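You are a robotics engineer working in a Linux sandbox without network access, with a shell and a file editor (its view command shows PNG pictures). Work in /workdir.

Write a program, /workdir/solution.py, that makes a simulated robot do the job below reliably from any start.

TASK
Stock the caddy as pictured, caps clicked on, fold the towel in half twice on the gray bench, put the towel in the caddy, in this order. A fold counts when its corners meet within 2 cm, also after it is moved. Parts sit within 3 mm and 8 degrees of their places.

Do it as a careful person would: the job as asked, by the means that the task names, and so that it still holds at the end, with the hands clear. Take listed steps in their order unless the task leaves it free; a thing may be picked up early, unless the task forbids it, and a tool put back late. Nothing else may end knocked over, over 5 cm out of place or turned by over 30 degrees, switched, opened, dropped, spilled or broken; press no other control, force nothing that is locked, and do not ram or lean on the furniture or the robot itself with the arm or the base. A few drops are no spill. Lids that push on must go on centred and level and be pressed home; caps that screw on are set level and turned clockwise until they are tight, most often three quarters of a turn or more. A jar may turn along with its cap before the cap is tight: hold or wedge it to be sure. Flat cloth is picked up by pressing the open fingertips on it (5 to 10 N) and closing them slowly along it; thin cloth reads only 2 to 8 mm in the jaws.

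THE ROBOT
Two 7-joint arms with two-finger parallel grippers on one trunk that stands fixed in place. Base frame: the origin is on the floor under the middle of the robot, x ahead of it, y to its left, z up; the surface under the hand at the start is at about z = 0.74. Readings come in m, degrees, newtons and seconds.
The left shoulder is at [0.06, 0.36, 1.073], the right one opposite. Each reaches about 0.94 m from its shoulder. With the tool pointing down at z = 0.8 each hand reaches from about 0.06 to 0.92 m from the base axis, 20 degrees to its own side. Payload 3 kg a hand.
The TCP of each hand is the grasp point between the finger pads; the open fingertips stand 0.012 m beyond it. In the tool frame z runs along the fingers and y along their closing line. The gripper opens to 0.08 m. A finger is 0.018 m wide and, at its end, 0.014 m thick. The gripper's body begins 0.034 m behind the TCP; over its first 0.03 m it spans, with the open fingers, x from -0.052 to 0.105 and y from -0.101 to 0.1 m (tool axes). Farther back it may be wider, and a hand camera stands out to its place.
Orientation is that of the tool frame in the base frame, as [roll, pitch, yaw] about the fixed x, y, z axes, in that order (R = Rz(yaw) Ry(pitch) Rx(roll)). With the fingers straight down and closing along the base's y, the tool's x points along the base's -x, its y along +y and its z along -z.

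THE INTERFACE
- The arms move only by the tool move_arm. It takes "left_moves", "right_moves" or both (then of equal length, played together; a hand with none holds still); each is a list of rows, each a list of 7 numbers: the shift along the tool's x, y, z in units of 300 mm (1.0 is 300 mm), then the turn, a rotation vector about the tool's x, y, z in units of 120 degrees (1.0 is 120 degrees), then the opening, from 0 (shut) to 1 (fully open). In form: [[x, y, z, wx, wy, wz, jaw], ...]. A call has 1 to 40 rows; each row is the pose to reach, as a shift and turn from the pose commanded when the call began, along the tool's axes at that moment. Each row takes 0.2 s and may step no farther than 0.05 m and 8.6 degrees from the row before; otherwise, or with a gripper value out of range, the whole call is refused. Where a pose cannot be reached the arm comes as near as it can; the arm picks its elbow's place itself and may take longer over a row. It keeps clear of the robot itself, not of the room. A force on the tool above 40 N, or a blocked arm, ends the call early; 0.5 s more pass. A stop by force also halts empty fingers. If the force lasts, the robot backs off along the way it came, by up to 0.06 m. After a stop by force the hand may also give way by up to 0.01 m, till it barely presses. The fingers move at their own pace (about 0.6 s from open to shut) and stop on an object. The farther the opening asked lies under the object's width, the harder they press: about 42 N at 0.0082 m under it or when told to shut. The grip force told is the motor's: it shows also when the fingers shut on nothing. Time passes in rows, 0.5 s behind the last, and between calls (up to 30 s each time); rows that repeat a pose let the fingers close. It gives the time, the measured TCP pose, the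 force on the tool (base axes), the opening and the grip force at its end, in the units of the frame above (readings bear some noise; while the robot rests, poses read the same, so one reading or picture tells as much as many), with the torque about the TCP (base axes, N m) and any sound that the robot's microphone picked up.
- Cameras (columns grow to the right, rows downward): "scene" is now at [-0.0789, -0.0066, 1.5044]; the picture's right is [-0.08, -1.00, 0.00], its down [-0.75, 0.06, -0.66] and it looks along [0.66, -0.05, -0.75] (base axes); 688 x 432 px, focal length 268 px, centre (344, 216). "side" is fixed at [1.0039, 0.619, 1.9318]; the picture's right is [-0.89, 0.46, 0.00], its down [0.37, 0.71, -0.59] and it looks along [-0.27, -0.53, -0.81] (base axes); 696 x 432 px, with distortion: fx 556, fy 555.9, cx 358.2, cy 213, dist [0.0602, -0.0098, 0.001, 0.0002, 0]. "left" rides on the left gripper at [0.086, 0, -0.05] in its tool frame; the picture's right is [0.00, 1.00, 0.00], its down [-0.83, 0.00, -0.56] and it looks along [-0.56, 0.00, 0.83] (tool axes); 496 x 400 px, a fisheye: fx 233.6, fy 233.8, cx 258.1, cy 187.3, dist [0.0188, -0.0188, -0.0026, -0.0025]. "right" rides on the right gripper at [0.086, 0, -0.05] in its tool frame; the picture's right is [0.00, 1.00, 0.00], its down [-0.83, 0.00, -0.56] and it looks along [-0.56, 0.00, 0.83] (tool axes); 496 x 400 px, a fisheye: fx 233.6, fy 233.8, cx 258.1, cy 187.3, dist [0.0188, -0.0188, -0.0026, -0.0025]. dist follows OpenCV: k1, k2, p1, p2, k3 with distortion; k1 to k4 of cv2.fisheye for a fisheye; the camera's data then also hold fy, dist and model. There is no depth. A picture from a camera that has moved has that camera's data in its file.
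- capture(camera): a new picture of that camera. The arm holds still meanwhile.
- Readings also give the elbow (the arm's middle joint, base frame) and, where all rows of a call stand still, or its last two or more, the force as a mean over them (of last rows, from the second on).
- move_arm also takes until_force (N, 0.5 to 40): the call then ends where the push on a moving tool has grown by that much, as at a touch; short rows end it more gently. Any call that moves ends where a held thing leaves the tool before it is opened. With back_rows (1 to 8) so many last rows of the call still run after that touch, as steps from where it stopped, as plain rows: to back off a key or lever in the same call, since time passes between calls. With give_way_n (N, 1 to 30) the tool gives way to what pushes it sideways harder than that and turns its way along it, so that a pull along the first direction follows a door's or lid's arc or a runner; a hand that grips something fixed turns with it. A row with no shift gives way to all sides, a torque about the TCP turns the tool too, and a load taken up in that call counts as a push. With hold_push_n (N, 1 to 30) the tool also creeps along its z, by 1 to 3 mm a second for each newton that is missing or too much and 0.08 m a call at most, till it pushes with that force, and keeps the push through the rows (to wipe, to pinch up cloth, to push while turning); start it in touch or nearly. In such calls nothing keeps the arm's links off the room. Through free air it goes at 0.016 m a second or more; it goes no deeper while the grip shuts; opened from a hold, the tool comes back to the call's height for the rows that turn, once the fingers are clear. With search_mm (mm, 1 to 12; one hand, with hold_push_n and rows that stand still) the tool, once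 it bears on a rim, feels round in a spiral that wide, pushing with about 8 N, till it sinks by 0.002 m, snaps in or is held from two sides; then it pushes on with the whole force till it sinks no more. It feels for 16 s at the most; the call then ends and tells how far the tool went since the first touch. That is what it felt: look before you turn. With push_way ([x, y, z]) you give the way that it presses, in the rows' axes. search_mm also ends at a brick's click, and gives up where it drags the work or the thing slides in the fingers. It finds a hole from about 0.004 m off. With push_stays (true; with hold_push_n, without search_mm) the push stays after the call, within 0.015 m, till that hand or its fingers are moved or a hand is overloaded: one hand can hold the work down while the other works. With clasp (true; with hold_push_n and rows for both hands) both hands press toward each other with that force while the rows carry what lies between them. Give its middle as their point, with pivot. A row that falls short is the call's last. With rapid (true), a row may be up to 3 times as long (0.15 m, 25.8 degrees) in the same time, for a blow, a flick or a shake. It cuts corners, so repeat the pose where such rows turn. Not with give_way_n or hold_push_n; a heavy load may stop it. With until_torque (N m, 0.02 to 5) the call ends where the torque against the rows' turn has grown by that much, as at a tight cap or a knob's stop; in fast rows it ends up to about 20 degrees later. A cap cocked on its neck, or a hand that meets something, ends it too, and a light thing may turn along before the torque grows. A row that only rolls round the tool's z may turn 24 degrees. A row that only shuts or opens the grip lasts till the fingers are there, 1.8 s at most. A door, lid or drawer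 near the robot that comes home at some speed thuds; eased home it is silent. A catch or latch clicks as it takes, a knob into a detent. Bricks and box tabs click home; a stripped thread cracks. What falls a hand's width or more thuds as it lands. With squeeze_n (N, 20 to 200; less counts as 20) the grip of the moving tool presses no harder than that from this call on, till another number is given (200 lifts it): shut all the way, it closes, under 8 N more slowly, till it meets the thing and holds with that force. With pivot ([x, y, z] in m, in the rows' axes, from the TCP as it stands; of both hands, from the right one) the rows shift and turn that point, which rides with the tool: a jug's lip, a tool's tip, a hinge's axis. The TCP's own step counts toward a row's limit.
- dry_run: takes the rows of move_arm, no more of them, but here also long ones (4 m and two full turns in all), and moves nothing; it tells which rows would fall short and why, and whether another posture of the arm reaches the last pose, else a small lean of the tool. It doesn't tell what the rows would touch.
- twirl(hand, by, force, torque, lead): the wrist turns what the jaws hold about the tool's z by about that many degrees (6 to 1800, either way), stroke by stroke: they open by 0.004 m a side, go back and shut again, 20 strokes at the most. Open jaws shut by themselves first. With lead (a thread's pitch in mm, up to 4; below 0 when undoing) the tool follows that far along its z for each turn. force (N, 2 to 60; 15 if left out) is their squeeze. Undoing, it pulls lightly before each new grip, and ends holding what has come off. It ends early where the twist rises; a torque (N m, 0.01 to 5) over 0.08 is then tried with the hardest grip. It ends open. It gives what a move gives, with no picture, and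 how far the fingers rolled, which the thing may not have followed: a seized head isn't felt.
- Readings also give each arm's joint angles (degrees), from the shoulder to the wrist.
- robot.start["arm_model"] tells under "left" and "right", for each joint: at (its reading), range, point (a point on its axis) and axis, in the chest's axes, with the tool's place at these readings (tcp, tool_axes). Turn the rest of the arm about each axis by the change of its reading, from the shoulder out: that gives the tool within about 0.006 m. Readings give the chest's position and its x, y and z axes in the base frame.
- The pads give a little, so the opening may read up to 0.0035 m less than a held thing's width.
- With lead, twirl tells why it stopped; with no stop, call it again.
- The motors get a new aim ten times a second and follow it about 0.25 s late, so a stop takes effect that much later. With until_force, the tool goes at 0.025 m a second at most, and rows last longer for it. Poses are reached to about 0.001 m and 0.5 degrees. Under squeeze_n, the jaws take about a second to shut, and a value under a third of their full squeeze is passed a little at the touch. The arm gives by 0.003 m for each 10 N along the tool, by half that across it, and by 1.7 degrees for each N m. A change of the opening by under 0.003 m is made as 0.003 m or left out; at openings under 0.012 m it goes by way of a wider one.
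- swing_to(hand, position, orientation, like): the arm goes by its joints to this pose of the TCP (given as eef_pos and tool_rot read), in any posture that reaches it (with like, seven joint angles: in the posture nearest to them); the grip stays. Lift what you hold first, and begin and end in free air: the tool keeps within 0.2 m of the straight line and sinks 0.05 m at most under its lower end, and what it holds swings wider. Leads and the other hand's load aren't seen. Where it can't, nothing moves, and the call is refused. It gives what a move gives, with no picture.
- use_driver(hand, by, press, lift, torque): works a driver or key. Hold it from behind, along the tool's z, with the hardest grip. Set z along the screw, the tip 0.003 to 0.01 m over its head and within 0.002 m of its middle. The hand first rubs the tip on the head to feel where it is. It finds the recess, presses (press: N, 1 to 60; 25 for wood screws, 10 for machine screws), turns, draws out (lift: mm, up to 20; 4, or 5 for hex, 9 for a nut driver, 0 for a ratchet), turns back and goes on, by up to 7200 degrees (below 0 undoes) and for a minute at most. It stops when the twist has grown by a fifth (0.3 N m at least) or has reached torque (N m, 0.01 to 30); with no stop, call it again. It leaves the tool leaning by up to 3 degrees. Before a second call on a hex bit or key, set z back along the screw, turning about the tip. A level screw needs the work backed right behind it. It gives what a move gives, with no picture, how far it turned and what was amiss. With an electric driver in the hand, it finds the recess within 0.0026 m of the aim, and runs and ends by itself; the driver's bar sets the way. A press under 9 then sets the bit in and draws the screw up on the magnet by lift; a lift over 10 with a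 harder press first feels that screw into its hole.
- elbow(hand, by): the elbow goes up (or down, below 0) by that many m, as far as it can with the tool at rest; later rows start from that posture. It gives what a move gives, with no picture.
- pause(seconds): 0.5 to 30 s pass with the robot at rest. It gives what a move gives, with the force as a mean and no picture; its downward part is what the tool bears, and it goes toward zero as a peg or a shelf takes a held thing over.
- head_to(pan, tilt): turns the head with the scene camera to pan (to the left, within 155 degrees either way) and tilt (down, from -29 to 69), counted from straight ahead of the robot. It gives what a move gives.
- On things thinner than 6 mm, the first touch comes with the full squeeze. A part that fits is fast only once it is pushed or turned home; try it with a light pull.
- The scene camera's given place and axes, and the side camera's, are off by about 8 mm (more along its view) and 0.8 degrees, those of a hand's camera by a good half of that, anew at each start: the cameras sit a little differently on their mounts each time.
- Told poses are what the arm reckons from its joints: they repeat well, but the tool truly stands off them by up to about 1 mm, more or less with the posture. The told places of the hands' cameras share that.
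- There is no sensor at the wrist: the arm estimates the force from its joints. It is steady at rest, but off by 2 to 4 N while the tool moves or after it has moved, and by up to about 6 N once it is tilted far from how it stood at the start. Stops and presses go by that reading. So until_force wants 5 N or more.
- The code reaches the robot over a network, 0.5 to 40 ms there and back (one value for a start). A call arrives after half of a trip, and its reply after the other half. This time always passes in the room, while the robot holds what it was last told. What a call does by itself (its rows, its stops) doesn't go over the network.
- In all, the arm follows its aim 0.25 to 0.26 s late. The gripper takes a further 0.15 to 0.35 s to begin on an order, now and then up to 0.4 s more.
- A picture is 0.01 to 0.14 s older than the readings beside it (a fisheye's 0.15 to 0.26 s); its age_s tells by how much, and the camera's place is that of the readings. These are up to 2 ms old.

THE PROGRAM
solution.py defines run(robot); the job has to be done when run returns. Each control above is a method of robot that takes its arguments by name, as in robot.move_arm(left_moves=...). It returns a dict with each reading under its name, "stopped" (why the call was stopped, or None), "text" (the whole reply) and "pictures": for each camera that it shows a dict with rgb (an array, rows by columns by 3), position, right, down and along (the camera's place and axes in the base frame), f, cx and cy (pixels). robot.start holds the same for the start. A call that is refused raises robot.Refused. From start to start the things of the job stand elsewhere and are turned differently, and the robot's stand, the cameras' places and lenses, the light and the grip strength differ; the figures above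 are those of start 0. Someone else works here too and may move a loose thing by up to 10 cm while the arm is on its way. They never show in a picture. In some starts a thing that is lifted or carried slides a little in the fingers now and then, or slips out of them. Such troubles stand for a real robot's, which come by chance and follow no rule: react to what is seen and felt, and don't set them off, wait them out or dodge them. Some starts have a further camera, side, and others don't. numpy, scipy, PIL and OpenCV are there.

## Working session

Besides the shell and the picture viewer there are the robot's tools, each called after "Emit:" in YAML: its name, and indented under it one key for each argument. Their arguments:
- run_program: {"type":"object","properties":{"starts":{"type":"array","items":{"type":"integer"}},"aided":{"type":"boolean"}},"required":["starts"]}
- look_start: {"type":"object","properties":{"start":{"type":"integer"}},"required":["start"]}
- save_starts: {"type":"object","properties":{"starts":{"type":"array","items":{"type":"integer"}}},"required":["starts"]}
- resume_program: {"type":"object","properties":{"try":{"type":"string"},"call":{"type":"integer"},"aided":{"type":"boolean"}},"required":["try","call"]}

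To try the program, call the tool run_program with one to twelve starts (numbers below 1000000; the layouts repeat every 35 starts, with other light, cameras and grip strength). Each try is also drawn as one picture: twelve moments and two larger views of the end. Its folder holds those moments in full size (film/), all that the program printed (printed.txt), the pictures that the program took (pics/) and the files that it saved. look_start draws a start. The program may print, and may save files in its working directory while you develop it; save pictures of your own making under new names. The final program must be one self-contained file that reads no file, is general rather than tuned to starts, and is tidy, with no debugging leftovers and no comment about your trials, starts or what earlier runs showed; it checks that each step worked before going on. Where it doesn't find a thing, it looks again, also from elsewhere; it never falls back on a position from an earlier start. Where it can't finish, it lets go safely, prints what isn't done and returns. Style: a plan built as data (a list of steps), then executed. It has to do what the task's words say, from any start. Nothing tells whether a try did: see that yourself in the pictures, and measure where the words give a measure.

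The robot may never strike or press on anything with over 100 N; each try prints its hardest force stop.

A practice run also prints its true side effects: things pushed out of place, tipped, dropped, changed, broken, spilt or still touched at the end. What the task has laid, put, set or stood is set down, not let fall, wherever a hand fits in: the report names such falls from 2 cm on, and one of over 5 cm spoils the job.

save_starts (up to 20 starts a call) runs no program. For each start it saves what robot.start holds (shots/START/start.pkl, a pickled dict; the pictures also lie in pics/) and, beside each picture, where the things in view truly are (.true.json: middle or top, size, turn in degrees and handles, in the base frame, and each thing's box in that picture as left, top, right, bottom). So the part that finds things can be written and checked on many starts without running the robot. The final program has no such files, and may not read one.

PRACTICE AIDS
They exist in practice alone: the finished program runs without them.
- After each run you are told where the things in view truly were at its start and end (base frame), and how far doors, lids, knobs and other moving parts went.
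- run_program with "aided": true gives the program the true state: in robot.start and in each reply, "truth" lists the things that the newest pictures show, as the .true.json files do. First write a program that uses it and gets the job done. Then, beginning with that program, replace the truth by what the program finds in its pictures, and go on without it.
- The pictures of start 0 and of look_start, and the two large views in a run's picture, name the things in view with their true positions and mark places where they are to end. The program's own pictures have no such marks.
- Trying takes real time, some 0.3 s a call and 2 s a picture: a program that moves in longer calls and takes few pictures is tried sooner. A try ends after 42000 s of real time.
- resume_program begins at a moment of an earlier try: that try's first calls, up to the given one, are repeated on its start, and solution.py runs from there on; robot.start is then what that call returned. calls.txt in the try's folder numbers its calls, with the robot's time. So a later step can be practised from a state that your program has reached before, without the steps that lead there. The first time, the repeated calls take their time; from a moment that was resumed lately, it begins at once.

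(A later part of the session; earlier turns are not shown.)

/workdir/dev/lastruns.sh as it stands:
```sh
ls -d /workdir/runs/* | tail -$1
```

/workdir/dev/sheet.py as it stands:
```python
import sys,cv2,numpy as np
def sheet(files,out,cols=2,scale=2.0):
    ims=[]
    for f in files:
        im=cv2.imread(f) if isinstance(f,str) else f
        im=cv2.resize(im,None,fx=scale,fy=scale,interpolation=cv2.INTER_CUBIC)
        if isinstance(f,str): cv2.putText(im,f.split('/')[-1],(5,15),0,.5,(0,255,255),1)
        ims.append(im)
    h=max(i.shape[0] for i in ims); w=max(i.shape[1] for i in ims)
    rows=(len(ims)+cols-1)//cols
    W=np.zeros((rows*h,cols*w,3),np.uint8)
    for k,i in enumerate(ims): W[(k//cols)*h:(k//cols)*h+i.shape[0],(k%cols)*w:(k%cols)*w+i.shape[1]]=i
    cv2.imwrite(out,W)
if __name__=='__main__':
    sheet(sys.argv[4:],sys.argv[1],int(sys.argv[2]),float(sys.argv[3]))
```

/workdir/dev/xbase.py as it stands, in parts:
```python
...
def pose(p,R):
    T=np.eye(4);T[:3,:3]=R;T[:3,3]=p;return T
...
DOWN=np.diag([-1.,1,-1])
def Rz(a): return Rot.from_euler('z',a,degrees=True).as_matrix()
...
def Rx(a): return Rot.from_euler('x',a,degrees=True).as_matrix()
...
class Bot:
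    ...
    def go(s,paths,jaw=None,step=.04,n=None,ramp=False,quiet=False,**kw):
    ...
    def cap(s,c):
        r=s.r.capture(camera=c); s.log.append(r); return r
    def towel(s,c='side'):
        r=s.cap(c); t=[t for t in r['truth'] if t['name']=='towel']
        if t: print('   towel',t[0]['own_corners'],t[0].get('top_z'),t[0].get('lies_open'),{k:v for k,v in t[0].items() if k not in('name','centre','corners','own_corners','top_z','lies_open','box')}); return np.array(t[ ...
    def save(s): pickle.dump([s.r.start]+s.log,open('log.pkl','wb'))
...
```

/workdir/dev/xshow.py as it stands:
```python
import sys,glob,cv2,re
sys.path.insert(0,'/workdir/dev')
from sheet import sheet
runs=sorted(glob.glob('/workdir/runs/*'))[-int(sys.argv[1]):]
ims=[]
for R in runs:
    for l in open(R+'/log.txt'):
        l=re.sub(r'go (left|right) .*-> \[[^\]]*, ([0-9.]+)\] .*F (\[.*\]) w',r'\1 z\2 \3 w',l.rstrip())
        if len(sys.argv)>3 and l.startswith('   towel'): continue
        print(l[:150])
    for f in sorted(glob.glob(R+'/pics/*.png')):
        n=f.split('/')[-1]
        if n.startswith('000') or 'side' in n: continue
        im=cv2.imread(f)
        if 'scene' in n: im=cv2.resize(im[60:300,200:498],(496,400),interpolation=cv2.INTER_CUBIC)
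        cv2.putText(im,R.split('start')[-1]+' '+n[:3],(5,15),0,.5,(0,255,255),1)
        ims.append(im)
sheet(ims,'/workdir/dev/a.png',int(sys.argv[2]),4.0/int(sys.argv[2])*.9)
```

Emit:
run_program:
  starts: [21,20]
  aided: true

```text
start 21: the program ran to its end; ended at 60 s after 32 calls; force stops 0; side effects: none; picture: runs/010_start21/film.png
truly, at the start (base frame, m): polish bottle middle [0.456, 0.285, 0.795], turned -171.0 degrees; cleaner bottle middle [0.526, 0.227, 0.795], turned -155.0 degrees; red buffing block middle [0.635, 0.286, 0.752], turned 112.0 degrees; blue buffing block middle [0.41, 0.26, 0.782], turned 111.0 degrees; black bottle cap middle [0.555, 0.343, 0.76], turned 122.0 degrees; black bottle cap middle [0.38, 0.314, 0.76], turned 120.0 degrees; towel middle [0.517, -0.071, 0.741], its own corners [[0.343, 0.109, 0.741], [0.342, -0.233, 0.741], [0.683, -0.243, 0.741], [0.684, 0.1, 0.741]], 100% lying open; gray bench top [0.697, -0.07, 0.74], turned 90.0 degrees; caddy top [0.531, -0.4, 0.746], turned -90.0 degrees; care goods board middle [0.472, 0.258, 0.746], turned -81.0 degrees; caddy middle [0.502, -0.4, 0.752], turned -90.0 degrees; towel tub middle [0.767, 0.415, 0.77], turned -107.0 degrees; care kit leaflet middle [0.855, -0.105, 0.873], turned -97.0 degrees
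truly, at the end (base frame, m): polish bottle middle [0.456, 0.285, 0.795], turned -171.0 degrees; cleaner bottle middle [0.526, 0.227, 0.795], turned -155.0 degrees; red buffing block middle [0.635, 0.286, 0.752], turned 112.0 degrees; blue buffing block middle [0.41, 0.26, 0.782], turned 111.0 degrees; black bottle cap middle [0.555, 0.343, 0.76], turned 122.0 degrees; black bottle cap middle [0.38, 0.314, 0.76], turned 120.0 degrees; towel middle [0.423, -0.092, 0.752], its own corners [[0.382, 0.07, 0.741], [0.407, -0.118, 0.741], [0.552, -0.065, 0.741], [0.525, -0.049, 0.743]], 35% lying open; gray bench top [0.697, -0.07, 0.74], turned 90.0 degrees; caddy top [0.531, -0.4, 0.746], turned -90.0 degrees; care goods board middle [0.472, 0.258, 0.746], turned -81.0 degrees; caddy middle [0.502, -0.4, 0.752], turned -90.0 degrees; care kit leaflet middle [0.855, -0.105, 0.873], turned -97.0 degrees; towel tub middle [0.767, 0.415, 0.77], turned -107.0 degrees

start 20: the program ran to its end; ended at 50 s after 32 calls; force stops 0; side effects: none; picture: runs/010_start20/film.png
truly, at the start (base frame, m): polish bottle middle [0.572, 0.31, 0.795], turned 170.0 degrees; cleaner bottle middle [0.566, 0.185, 0.795], turned -50.0 degrees; red buffing block middle [0.622, 0.287, 0.782], turned -108.0 degrees; blue buffing block middle [0.505, 0.193, 0.782], turned -127.0 degrees; black bottle cap middle [0.464, 0.264, 0.76], turned -95.0 degrees; black bottle cap middle [0.428, 0.18, 0.76], turned -155.0 degrees; towel middle [0.567, -0.07, 0.741], its own corners [[0.393, 0.109, 0.741], [0.392, -0.233, 0.741], [0.733, -0.243, 0.741], [0.734, 0.101, 0.741]], 100% lying open; gray bench top [0.747, -0.07, 0.74], turned 90.0 degrees; caddy top [0.581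, -0.4, 0.746], turned -90.0 degrees; care goods board middle [0.523, 0.244, 0.746], turned -94.0 degrees; caddy middle [0.552, -0.4, 0.752], turned -90.0 degrees; towel tub middle [0.816, 0.407, 0.77], turned -100.0 degrees
truly, at the end (base frame, m): polish bottle middle [0.572, 0.31, 0.795], turned 170.0 degrees; cleaner bottle middle [0.566, 0.185, 0.795], turned -50.0 degrees; red buffing block middle [0.622, 0.287, 0.782], turned -108.0 degrees; blue buffing block middle [0.505, 0.193, 0.782], turned -127.0 degrees; black bottle cap middle [0.464, 0.264, 0.76], turned -95.0 degrees; black bottle cap middle [0.428, 0.18, 0.76], turned -155.0 degrees; towel middle [0.478, -0.128, 0.751], its own corners [[0.542, -0.032, 0.741], [0.541, -0.075, 0.741], [0.531, -0.063, 0.742], [0.549, -0.044, 0.744]], 24% lying open; gray bench top [0.747, -0.07, 0.74], turned 90.0 degrees; caddy top [0.581, -0.4, 0.746], turned -90.0 degrees; care goods board middle [0.523, 0.244, 0.746], turned -94.0 degrees; caddy middle [0.552, -0.4, 0.752], turned -90.0 degrees; care kit leaflet middle [0.94, -0.121, 0.873], turned -78.0 degrees; towel tub middle [0.816, 0.407, 0.77], turned -100.0 degrees
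```

```bash
cd /workdir; python3 dev/xshow.py 2 5
```

```text
START 20 ({'tilt': 0, 'zend': 0.768}, {'tilt': 0, 'zend': 0.772, 'F': 10})
   towel [[0.393, 0.109, 0.741], [0.392, -0.233, 0.741], [0.733, -0.243, 0.741], [0.734, 0.101, 0.741]] 0.742 1.0 {}
left z0.7538 [-3.1, -1.9, 7.0] w 0.0028 35.8 None t 11.4
right z0.7537 [-1.9, 0.4, 5.7] w 0.0028 35.8 None t 11.4
   towel [[0.433, 0.11, 0.741], [0.432, -0.233, 0.741], [0.697, -0.242, 0.741], [0.696, 0.101, 0.741]] 0.761 0.81 {}
   towel [[0.554, 0.114, 0.741], [0.566, -0.229, 0.741], [0.566, -0.241, 0.742], [0.568, 0.1, 0.742]] 0.773 0.46 {}
   GAPS 0-3 [-14, 14] 1-2 [0, 12] 0-1 [-12, 343] 3-2 [2, 341]
   towel [[0.55, 0.114, 0.741], [0.561, -0.228, 0.741], [0.561, -0.24, 0.742], [0.564, 0.1, 0.742]] 0.768 0.52 {}
   GAPS 0-3 [-14, 14] 1-2 [0, 12] 0-1 [-11, 342] 3-2 [3, 340]
right z0.7545 [-1.3, 1.4, 11.4] w 0.007 5.5 None t 37.7
   towel [[0.557, 0.074, 0.741], [0.558, -0.197, 0.741], [0.561, -0.201, 0.743], [0.571, 0.06, 0.741]] 0.78 0.39 {}
   towel [[0.535, -0.041, 0.747], [0.544, -0.075, 0.741], [0.533, -0.063, 0.756], [0.538, -0.041, 0.762]] 0.928 0.11 {}
   GAPS 0-3 [-3, 0] 1-2 [11, -12] 0-1 [-9, 34] 3-2 [5, 22]
   towel [[0.542, -0.029, 0.744], [0.541, -0.07, 0.741], [0.53, -0.06, 0.743], [0.548, -0.041, 0.745]] 0.786 0.22 {}
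   GAPS 0-3 [-6, 12] 1-2 [11, -10] 0-1 [1, 41] 3-2 [18, 19]
   towel [[0.542, -0.032, 0.741], [0.541, -0.075, 0.741], [0.531, -0.063, 0.742], [0.549, -0.044, 0.744]] 0.774 0.24 {}
   GAPS 0-3 [-7, 12] 1-2 [10, -12] 0-1 [1, 43] 3-2 [18, 19]
START 21 ({}, {})
   towel [[0.343, 0.109, 0.741], [0.342, -0.233, 0.741], [0.683, -0.243, 0.741], [0.684, 0.1, 0.741]] 0.742 1.0 {}
left z0.7538 [0.6, -1.3, 5.2] w 0.0031 27.5 None t 22.6
right z0.7536 [-0.6, 1.8, 5.9] w 0.0029 27.8 None t 22.6
   towel [[0.382, 0.109, 0.741], [0.382, -0.234, 0.741], [0.648, -0.242, 0.741], [0.645, 0.101, 0.741]] 0.761 0.81 {}
   towel [[0.512, 0.11, 0.741], [0.518, -0.233, 0.741], [0.523, -0.24, 0.743], [0.518, 0.1, 0.743]] 0.783 0.44 {}
   GAPS 0-3 [-6, 10] 1-2 [-5, 7] 0-1 [-6, 343] 3-2 [-5, 340]
   towel [[0.509, 0.109, 0.741], [0.514, -0.234, 0.741], [0.519, -0.241, 0.743], [0.514, 0.1, 0.743]] 0.767 0.52 {}
   GAPS 0-3 [-5, 9] 1-2 [-5, 7] 0-1 [-5, 343] 3-2 [-5, 341]
right z0.7543 [-1.7, -0.4, 8.2] w 0.0119 23.7 None t 48.1
   towel [[0.514, 0.076, 0.741], [0.522, -0.195, 0.741], [0.528, -0.198, 0.743], [0.521, 0.06, 0.743]] 0.79 0.41 {}
   towel [[0.434, 0.05, 0.741], [0.486, -0.182, 0.741], [0.496, -0.033, 0.764], [0.469, -0.031, 0.757]] 0.932 0.22 {}
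   GAPS 0-3 [-35, 81] 1-2 [-10, -149] 0-1 [-52, 232] 3-2 [-27, 2]
   towel [[0.382, 0.071, 0.741], [0.407, -0.116, 0.741], [0.551, -0.064, 0.741], [0.525, -0.05, 0.744]] 0.795 0.32 {}
   GAPS 0-3 [-143, 121] 1-2 [-144, -52] 0-1 [-25, 187] 3-2 [-26, 14]
   towel [[0.382, 0.07, 0.741], [0.407, -0.118, 0.741], [0.552, -0.065, 0.741], [0.525, -0.049, 0.743]] 0.784 0.35 {}
   GAPS 0-3 [-143, 119] 1-2 [-145, -53] 0-1 [-25, 188] 3-2 [-27, 16]
```

View /workdir/dev/a.png

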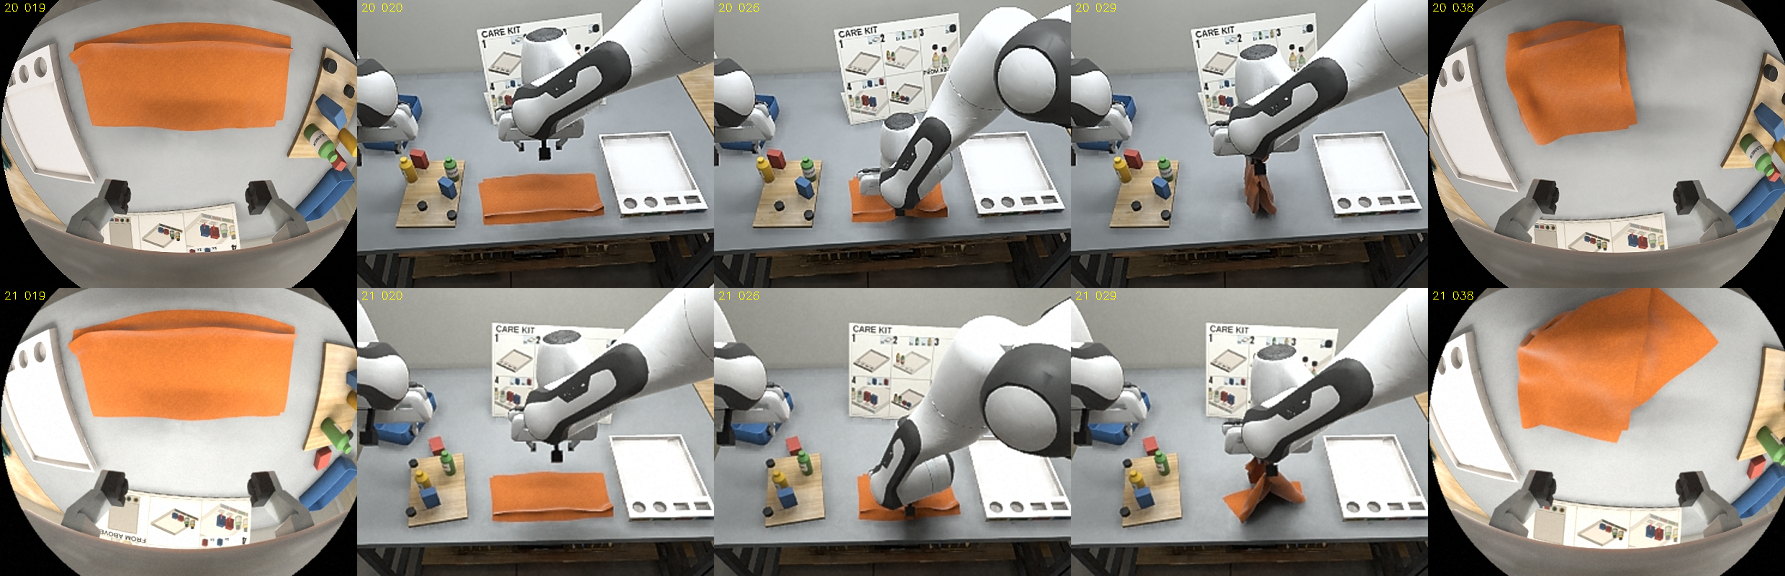

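```bash
cd /workdir; cat runs/010_start21/calls.txt | tr '\n' ';' | cut -c1-420; cat dev/xbase.py > solution.py; cat >> solution.py <<'E'
def run(robot):
    b=Bot(robot)
    C=b.towel('side'); c=C.mean(0)
    b.go({'right':pose([c[0]-.125,-.15,.80],Rx(25)@Rz(90)@DOWN)},quiet=True); b.cap('right')
    b.go({'right':pose([c[0]-.125,-.25,.785],Rx(25)@Rz(90)@DOWN)},quiet=True); b.cap('right')
    b.go({'right':pose([c[0]-.11,-.18,.80],DOWN)},quiet=True); b.cap('right')
    b.save()
E
```

```text
1 0.1 s capture;2 4.2 s move_arm;3 5.7 s move_arm;4 7.3 s move_arm;5 22.6 s move_arm;6 22.7 s capture;7 25.0 s move_arm;8 26.8 s move_arm;9 29.7 s move_arm;10 29.7 s capture;11 31.4 s move_arm;12 33.1 s move_arm;13 33.1 s capture;14 36.0 s move_arm;15 36.1 s capture;16 36.1 s capture;17 37.6 s move_arm;18 40.1 s move_arm;19 48.1 s move_arm;20 48.1 s capture;21 48.2 s capture;22 50.5 s move_arm;23 50.5 s capture;24 50
```

Emit:
resume_program:
  try: "010_start21"
  call: 17
  aided: true

```text
start 21: the program ran to its end; ended at 45 s after 7 calls; force stops 0; side effects: none; picture: runs/011_start21/film.png
truly, at the start (base frame, m): polish bottle middle [0.456, 0.285, 0.795], turned -171.0 degrees; cleaner bottle middle [0.526, 0.227, 0.795], turned -155.0 degrees; red buffing block middle [0.635, 0.286, 0.752], turned 112.0 degrees; blue buffing block middle [0.41, 0.26, 0.782], turned 111.0 degrees; black bottle cap middle [0.555, 0.343, 0.76], turned 122.0 degrees; black bottle cap middle [0.38, 0.314, 0.76], turned 120.0 degrees; towel middle [0.517, -0.071, 0.741], its own corners [[0.343, 0.109, 0.741], [0.342, -0.233, 0.741], [0.683, -0.243, 0.741], [0.684, 0.1, 0.741]], 100% lying open; gray bench top [0.697, -0.07, 0.74], turned 90.0 degrees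; caddy top [0.531, -0.4, 0.746], turned -90.0 degrees; care goods board middle [0.472, 0.258, 0.746], turned -81.0 degrees; caddy middle [0.502, -0.4, 0.752], turned -90.0 degrees; towel tub middle [0.767, 0.415, 0.77], turned -107.0 degrees; care kit leaflet middle [0.855, -0.105, 0.873], turned -97.0 degrees
truly, at the end (base frame, m): polish bottle middle [0.456, 0.285, 0.795], turned -171.0 degrees; cleaner bottle middle [0.526, 0.227, 0.795], turned -155.0 degrees; red buffing block middle [0.635, 0.286, 0.752], turned 112.0 degrees; blue buffing block middle [0.41, 0.26, 0.782], turned 111.0 degrees; black bottle cap middle [0.555, 0.343, 0.76], turned 122.0 degrees; black bottle cap middle [0.38, 0.314, 0.76], turned 120.0 degrees; towel middle [0.436, -0.071, 0.742], its own corners [[0.509, 0.109, 0.741], [0.514, -0.234, 0.741], [0.519, -0.241, 0.743], [0.514, 0.1, 0.743]], 52% lying open; gray bench top [0.697, -0.07, 0.74], turned 90.0 degrees; caddy top [0.531, -0.4, 0.746], turned -90.0 degrees; caddy middle [0.502, -0.4, 0.752], turned -90.0 degrees; care goods board middle [0.472, 0.258, 0.746], turned -81.0 degrees; towel tub middle [0.767, 0.415, 0.77], turned -107.0 degrees; care kit leaflet middle [0.855, -0.105, 0.873], turned -97.0 degrees
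```

```bash
cd /workdir; R=$(sh dev/lastruns.sh 1); python3 dev/sheet.py dev/a.png 3 1.3 $(ls $R/pics/*right.png | tail -3)
```

```text
(no output)
```

View /workdir/dev/a.png

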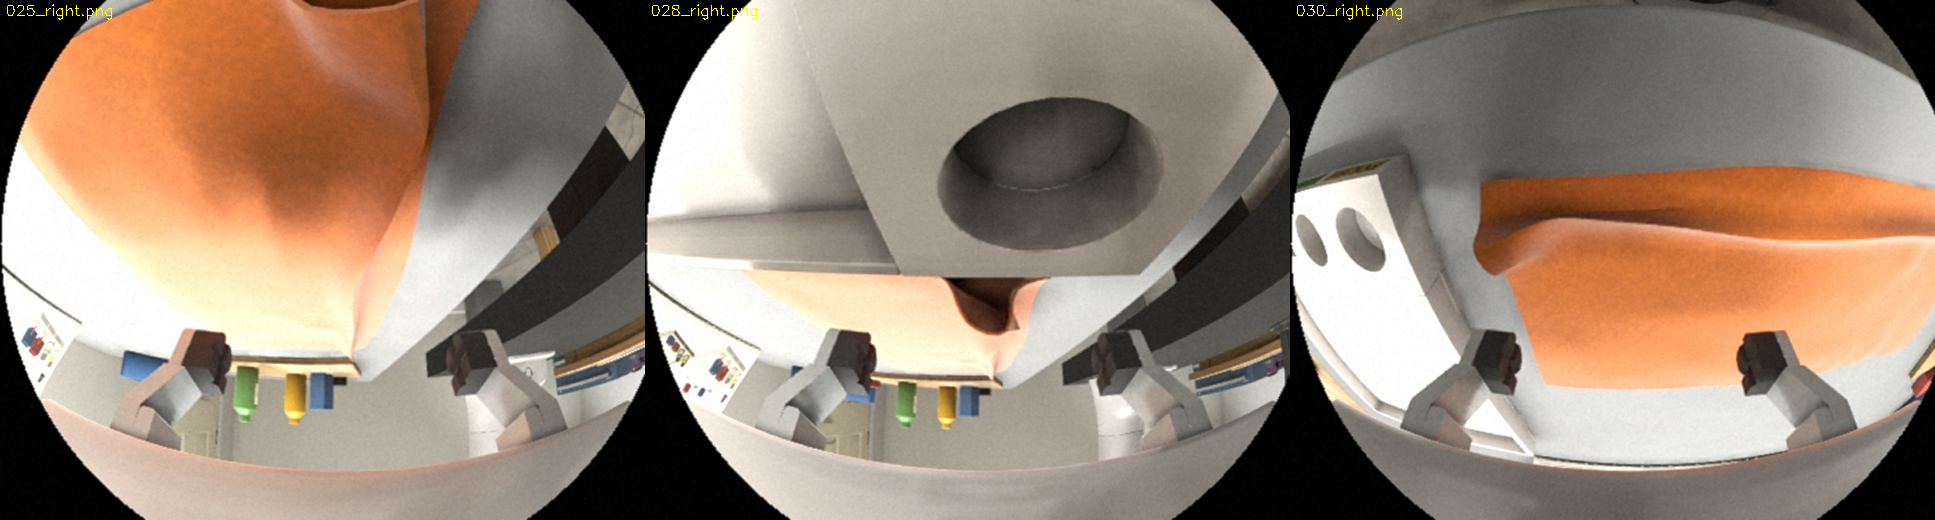

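```bash
cd /workdir && ls && ls dev runs && cat dev/xbase.py && cat dev/xshow.py dev/sheet.py dev/lastruns.sh
```

```text
dev
pics
runs
shots
solution.py
start0
dev:
a.png
b.png
explore_base.py
lastruns.sh
listing.py
listing2.py
sheet.py
xbase.py
xshow.py

runs:
003_start0
004_start21
005_start21
006_start20
007_start13
007_start16
007_start17
007_start21
007_start33
008_start17
008_start21
009_start21
010_start20
010_start21
011_start21
import numpy as np, time, pickle, cv2
from scipy.spatial.transform import Rotation as Rot
np.set_printoptions(precision=4,suppress=True,linewidth=200)
def pose(p,R):
    T=np.eye(4);T[:3,:3]=R;T[:3,3]=p;return T
_f=open('log.txt','w')
def print(*a):
    _f.write(' '.join(map(str,a))+'\n'); _f.flush()
DOWN=np.diag([-1.,1,-1])
def Rz(a): return Rot.from_euler('z',a,degrees=True).as_matrix()
def Ry(a): return Rot.from_euler('y',a,degrees=True).as_matrix()
def Rx(a): return Rot.from_euler('x',a,degrees=True).as_matrix()
def blend(A,B,t):
    rv=Rot.from_matrix(A[:3,:3].T@B[:3,:3]).as_rotvec()
    return pose(A[:3,3]+(B[:3,3]-A[:3,3])*t,A[:3,:3]@Rot.from_rotvec(rv*t).as_matrix())
def ang(A,B): return np.degrees(Rot.from_matrix(A[:3,:3].T@B[:3,:3]).magnitude())
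class Bot:
    def __init__(s,robot):
        s.r=robot; s.last=robot.start; s.log=[]
        s.cmd={h:s.meas(h) for h in('left','right')}; s.jaw={h:min(1,s.last[h+'_gripper_width']/.08) for h in('left','right')}
    def meas(s,h):
        return pose(s.last[h+'_eef_pos'],Rot.from_euler('xyz',s.last[h+'_tool_rot'],degrees=True).as_matrix())
    def rows(s,h,Ts,jaws):
        A=np.linalg.inv(s.cmd[h]); out=[]
        for T,j in zip(Ts,jaws):
            D=A@T
            out.append([*map(float,D[:3,3]/.3),*map(float,Rot.from_matrix(D[:3,:3]).as_rotvec(degrees=True)/120),float(j)])
        return out
    def go(s,paths,jaw=None,step=.04,n=None,ramp=False,quiet=False,**kw):
        paths={h:(p if isinstance(p,list) else [p]) for h,p in paths.items()}
        m=len(next(iter(paths.values()))); tr={h:[] for h in paths}; prev=dict(s.cmd)
        for i in range(m):
            k=n or int(max(max(1,np.ceil(np.linalg.norm(p[i][:3,3]-prev[h][:3,3])/step),np.ceil(ang(p[i],prev[h])/8)) for h,p in paths.items()))
            for h,p in paths.items():
                tr[h]+=[blend(prev[h],p[i],(j+1)/k) for j in range(k)]; prev[h]=p[i]
        N=len(tr[h]); J={h:(np.linspace(s.jaw[h],jaw,N+1)[1:] if ramp else [s.jaw[h] if jaw is None else jaw]*N) for h in paths}
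        for a in range(0,N,40):
            s.last=s.r.move_arm(**{h+'_moves':s.rows(h,tr[h][a:a+40],J[h][a:a+40]) for h in paths},**kw)
            for h in paths:
                s.jaw[h]=J[h][a:a+40][-1]; T=tr[h][a:a+40][-1]; M=s.meas(h)
                s.cmd[h]=M if s.last['stopped'] or 'hold_push_n' in kw or np.linalg.norm(M[:3,3]-T[:3,3])>.004 else T
            if s.last['stopped']: break
        if not quiet:
          for h in paths:
            print('go',h,paths[h][-1][:3,3],'n',N,'->',s.last[h+'_eef_pos'],s.last[h+'_tool_rot'],'F',s.last[h+'_force'],'w',s.last[h+'_gripper_width'],s.last[h+'_gripper_force'],str(s.last['stopped'])[:90],'t',s.last['time'])
        ex=[l for l in s.last['text'].split('\n') if not l.startswith(('time','left_','right_','chest','head','stop')) and 'joints allow' not in l]
        if ex: print('   ',ex)
        s.log.append(s.last)
        return s.last
    def up(s,hs,dz,**kw): return s.go({h:pose(s.cmd[h][:3,3]+[0,0,dz],s.cmd[h][:3,:3]) for h in hs},**kw)
    def cap(s,c):
        r=s.r.capture(camera=c); s.log.append(r); return r
    def towel(s,c='side'):
        r=s.cap(c); t=[t for t in r['truth'] if t['name']=='towel']
        if t: print('   towel',t[0]['own_corners'],t[0].get('top_z'),t[0].get('lies_open'),{k:v for k,v in t[0].items() if k not in('name','centre','corners','own_corners','top_z','lies_open','box')}); return np.array(t[0]['own_corners'])
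    def save(s): pickle.dump([s.r.start]+s.log,open('log.pkl','wb'))
def variant(robot,table):
    k=min(KEYS,key=lambda s:np.linalg.norm(np.array(KEYS[s])-robot.start['left_eef_pos'])); print('START',k,table.get(k)); return table[k]
def pinch(b,h,P,R,w,keep=None,F=7,z0=.76,n=14):
    """keep: +-1 finger (along tool y) that stays put"""
    b.go({h:[pose([*P[:2],z0+.07],R),pose([*P[:2],z0],R)]},jaw=w/.08,quiet=True)
    b.go({h:pose([*P[:2],.745],R)},step=.002,until_force=5,quiet=True)
    T=b.cmd[h].copy()
    if keep is not None: T[:3,3]+=np.array(keep)*(w-.004)/2
    return b.go({h:T},n=n,jaw=0,ramp=True,hold_push_n=F)
KEYS={0: [0.5965, 0.2008, 1.0397], 1: [0.6469, -0.0116, 1.032], 2: [0.6173, 0.1482, 1.0143], 3: [0.5769, 0.1321, 0.9911], 4: [0.4087, 0.0402, 1.075], 5: [0.5317, 0.1008, 1.0051], 6: [0.482, 0.0583, 0.9989], 7: [0.5302, 0.112, 1.0361], 8: [0.5016, 0.1127, 1.0307], 9: [0.5619, 0.1083, 1.0549], 10: [0.64, 0.1299, 1.0344], 11: [0.5011, 0.1779, 0.9864], 12: [0.6026, 0.0457, 1.0754], 13: [0.6125, 0.1177, 1.0513], 14: [0.4088, 0.0394, 1.0853], 15: [0.5343, 0.135, 1.0452], 16: [0.482, 0.0575, 1.0121], 17: [0.6356, 0.168, 1.0325], 18: [0.6042, 0.1566, 1.0832], 19: [0.5218, 0.0847, 1.0083], 20: [0.5596, 0.2614, 1.0072], 21: [0.5083, 0.2379, 1.0668], 22: [0.5987, -0.1098, 0.9883], 23: [0.4823, 0.049, 1.0168], 24: [0.6151, 0.0353, 1.084], 25: [0.647, -0.0053, 1.0094], 26: [0.4828, 0.0457, 0.9994], 27: [0.4087, 0.0411, 1.0786], 28: [0.4819, 0.0554, 0.989], 29: [0.6095, 0.2535, 1.0668], 30: [0.5101, 0.2147, 0.9814], 31: [0.5724, -0.022, 1.0223], 32: [0.622, 0.0433, 1.0339], 33: [0.6107, 0.2793, 1.0461], 34: [0.6327, 0.13, 0.9806]}
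def touch(b,h,z=.745):
    T=b.cmd[h].copy(); T[2,3]=z
    r=b.go({h:T},step=.002,until_force=5,quiet=True)
def gaps(C): 
    d=lambda i,j:np.round((C[i]-C[j])[:2]*1000).astype(int).tolist()
    print('   GAPS 0-3',d(0,3),'1-2',d(1,2),'0-1',d(0,1),'3-2',d(3,2))
def lay(b,H,way,hang,end_z,tilt,n=10,over=.02):
    way=np.array(way,float); S={h:b.cmd[h].copy() for h in H}; ax=np.cross([0,0,1],way)
    path={h:[] for h in H}
    for t in np.linspace(0,1,n+1)[1:]:
        for h in H:
            p=S[h][:3,3]+way*t*(hang+over); p[2]=S[h][2,3]+(end_z-S[h][2,3])*t
            path[h].append(pose(p,Rot.from_rotvec(ax*tilt*t,degrees=True).as_matrix()@S[h][:3,:3]))
    b.go(path,step=.02,quiet=True)
def lay(b,H,way,travel,end_z,tilt,n=12,flat=.04):
    way=np.array(way,float); S={h:b.cmd[h].copy() for h in H}; ax=np.cross([0,0,1],way)
    path={h:[] for h in H}
    for t in np.linspace(0,1,n+1)[1:]:
        u=min(1,t*travel/(travel-flat))
        for h in H:
            p=S[h][:3,3]+way*t*travel; p[2]=S[h][2,3]+(end_z-S[h][2,3])*u
            path[h].append(pose(p,Rot.from_rotvec(ax*tilt*u,degrees=True).as_matrix()@S[h][:3,:3]))
    b.go(path,step=.025,quiet=True)
def letgo(b,H,way,Rs,fw=.03):
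    way=np.array(way,float)
    b.go({h:pose(b.cmd[h][:3,3]+way*fw,b.cmd[h][:3,:3]) for h in H},n=6,jaw=1,ramp=True,quiet=True)
    b.go({h:pose(b.cmd[h][:3,3]+way*.01+[0,0,.08],Rs[h]) for h in H},step=.02,quiet=True)
def fold1(b,w=.08,F=6,iy=.05,tilt=15,zend=.775,travel=.24,bias=.004,fw=.03,xs=.11):
    H=('left','right')
    C=b.towel('side'); sg={'left':1,'right':-1}
    M={'left':(C[0]+C[3])/2,'right':(C[1]+C[2])/2}
    P={h:M[h]+[bias,-sg[h]*iy,0] for h in H}
    R={h:Rz(-90*sg[h])@DOWN for h in H}
    b.go({h:[pose([*P[h][:2],.92],R[h]),pose([*P[h][:2],.76],R[h])] for h in H},jaw=w/.08,quiet=True)
    for h in H: touch(b,h)
    b.go({h:b.cmd[h] for h in H},n=14,jaw=0,ramp=True,hold_push_n=F)
    b.towel()
    b.go({h:pose([*P[h][:2],.92],R[h]) for h in H},step=.02,quiet=True)
    b.go({h:pose([P[h][0]+xs,P[h][1],.91],R[h]) for h in H},step=.02,quiet=True)
    lay(b,H,[-1,0,0],travel,zend,tilt); gaps(b.towel())
    letgo(b,H,[-1,0,0],R,fw); C=b.towel(); gaps(C)
    c=C.mean(0)+[-.085,0,0]
    b.go({'left':pose([.45,.3,1.0],DOWN),'right':pose([c[0]+.03,c[1],.93],DOWN)},quiet=True); b.cap('right'); b.cap('scene')
    return c
def fold2(b,c,dx=0,F=7,tilt=15,zend=.78,travel=.24,fw=.03):
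    h='right'; H=[h]; c=c+[dx,0,0]
    b.go({h:pose([*c[:2],.77],DOWN)},quiet=True); touch(b,h)
    b.go({h:b.cmd[h]},n=14,jaw=0,ramp=True,hold_push_n=F); b.towel(); b.cap('scene')
    b.go({h:pose([*c[:2],.92],DOWN)},step=.02,quiet=True); gaps(b.towel()); b.cap('scene')
    b.go({h:pose([c[0],c[1]+.13,.91],DOWN)},step=.02,quiet=True)
    lay(b,H,[0,-1,0],travel,zend,tilt); gaps(b.towel())
    letgo(b,H,[0,-1,0],{h:DOWN},fw); gaps(b.towel())
    b.go({h:pose([c[0]+.03,c[1],.90],DOWN)},quiet=True); b.cap('right')
import sys,glob,cv2,re
sys.path.insert(0,'/workdir/dev')
from sheet import sheet
runs=sorted(glob.glob('/workdir/runs/*'))[-int(sys.argv[1]):]
ims=[]
for R in runs:
    for l in open(R+'/log.txt'):
        l=re.sub(r'go (left|right) .*-> \[[^\]]*, ([0-9.]+)\] .*F (\[.*\]) w',r'\1 z\2 \3 w',l.rstrip())
        if len(sys.argv)>3 and l.startswith('   towel'): continue
        print(l[:150])
    for f in sorted(glob.glob(R+'/pics/*.png')):
        n=f.split('/')[-1]
        if n.startswith('000') or 'side' in n: continue
        im=cv2.imread(f)
        if 'scene' in n: im=cv2.resize(im[60:300,200:498],(496,400),interpolation=cv2.INTER_CUBIC)
        cv2.putText(im,R.split('start')[-1]+' '+n[:3],(5,15),0,.5,(0,255,255),1)
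        ims.append(im)
sheet(ims,'/workdir/dev/a.png',int(sys.argv[2]),4.0/int(sys.argv[2])*.9)
import sys,cv2,numpy as np
def sheet(files,out,cols=2,scale=2.0):
    ims=[]
    for f in files:
        im=cv2.imread(f) if isinstance(f,str) else f
        im=cv2.resize(im,None,fx=scale,fy=scale,interpolation=cv2.INTER_CUBIC)
        if isinstance(f,str): cv2.putText(im,f.split('/')[-1],(5,15),0,.5,(0,255,255),1)
        ims.append(im)
    h=max(i.shape[0] for i in ims); w=max(i.shape[1] for i in ims)
    rows=(len(ims)+cols-1)//cols
    W=np.zeros((rows*h,cols*w,3),np.uint8)
    for k,i in enumerate(ims): W[(k//cols)*h:(k//cols)*h+i.shape[0],(k%cols)*w:(k%cols)*w+i.shape[1]]=i
    cv2.imwrite(out,W)
if __name__=='__main__':
    sheet(sys.argv[4:],sys.argv[1],int(sys.argv[2]),float(sys.argv[3]))
ls -d /workdir/runs/* | tail -$1
```

```bash
cd /workdir && cat shots/0/pics/000_scene.true.json | head -150; cat dev/listing2.py
```

```text
{"time_s": 0.0, "things": [{"name": "polish bottle", "centre": [0.801, 0.242, 0.758], "size": [0.036, 0.036, 0.087], "yaw": -72.0, "tilt": 90, "foot_top_z": [0.734, 0.782], "box": [265, 176, 277, 194]}, {"name": "cleaner bottle", "centre": [0.61, 0.131, 0.795], "size": [0.036, 0.036, 0.087], "yaw": 74.0, "tilt": 0, "foot_top_z": [0.752, 0.839], "box": [287, 199, 299, 220]}, {"name": "red buffing block", "centre": [0.546, 0.138, 0.782], "size": [0.04, 0.025, 0.06], "yaw": -149.0, "tilt": 0, "foot_top_z": [0.752, 0.812], "box": [284, 215, 297, 235]}, {"name": "blue buffing block", "centre": [0.618, 0.181, 0.782], "size": [0.04, 0.025, 0.06], "yaw": 1.0, "tilt": 0, "foot_top_z": [0.752, 0.812], "box": [275, 201, 285, 220]}, {"name": "black bottle cap", "centre": [0.671, 0.319, 0.748], "size": [0.026, 0.026, 0.016], "yaw": -152.0, "tilt": 180, "foot_top_z":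 [0.74, 0.756], "box": [243, 205, 251, 212]}, {"name": "black bottle cap", "centre": [0.509, 0.285, 0.76], "size": [0.026, 0.026, 0.016], "yaw": 79.0, "tilt": 0, "foot_top_z": [0.752, 0.768], "box": [244, 235, 253, 244]}, {"name": "towel", "centre": [0.667, -0.12, 0.741], "corners": [[0.493, 0.059, 0.741], [0.492, -0.283, 0.741], [0.833, -0.293, 0.741], [0.834, 0.051, 0.741]], "top_z": 0.742, "own_corners": [[0.493, 0.059, 0.741], [0.492, -0.283, 0.741], [0.833, -0.293, 0.741], [0.834, 0.051, 0.741]], "lies_open": 1.0, "box": [314, 176, 409, 242]}, {"name": "gray bench", "top": [0.847, -0.12, 0.74], "size": [1.2, 0.79], "yaw": 90.0}, {"name": "caddy", "top": [0.681, -0.45, 0.746], "size": [0.224, 0.236], "yaw": -90.0}, {"name": "caddy", "centre": [0.652, -0.45, 0.752], "size": [0.24, 0.31, 0.024], "yaw": -90.0, "tilt": 0, "foot_top_z": [0.74, 0.764], "box": [402, 173, 487, 235]}, {"name": "care goods board", "centre": [0.602, 0.206, 0.746], "size": [0.16, 0.24, 0.012], "yaw": -98.0, "tilt": 0, "foot_top_z": [0.74, 0.752], "box": [244, 197, 301, 248]}, {"name": "towel tub", "centre": [0.761, 0.4, 0.77], "size": [0.14, 0.22, 0.06], "yaw": -94.0, "tilt": 0, "foot_top_z": [0.74, 0.8], "box": [201, 168, 253, 215]}]}import json,glob,sys,pickle
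import numpy as np
for s in map(int,sys.argv[1:]):
    seen={}
    d=pickle.load(open(f'shots/{s}/start.pkl','rb'))
    for f in sorted(glob.glob(f'shots/{s}/pics/*.true.json')):
        for t in json.load(open(f))['things']:
            k=(t['name'],tuple(t.get('centre',t.get('top'))))
            seen[k]=t
    out=[]
    tw=[t for k,t in seen.items() if t['name']=='towel'][0]
    c=np.array(tw['centre'])
    out.append(f"{s} {'S' if 'side' in d['pictures'] else '-'} towel{c[:2]}")
    for k,t in sorted(seen.items()):
        n=t['name']
        if n in('towel','gray bench') or 'top' in t: continue
        p=np.array(t['centre'])
        nm={'black bottle cap':'cap','care goods board':'board','care kit leaflet':'leaf'}.get(n,n.split()[0] if n!='towel tub' else 'tub')
        out.append(f"{nm}({(p[0]-c[0])*1000:.0f},{(p[1]-c[1])*1000:.0f},{p[2]*1000-740:.0f};{t['yaw']:.0f},{t['tilt']})")
    print(' '.join(out))
```

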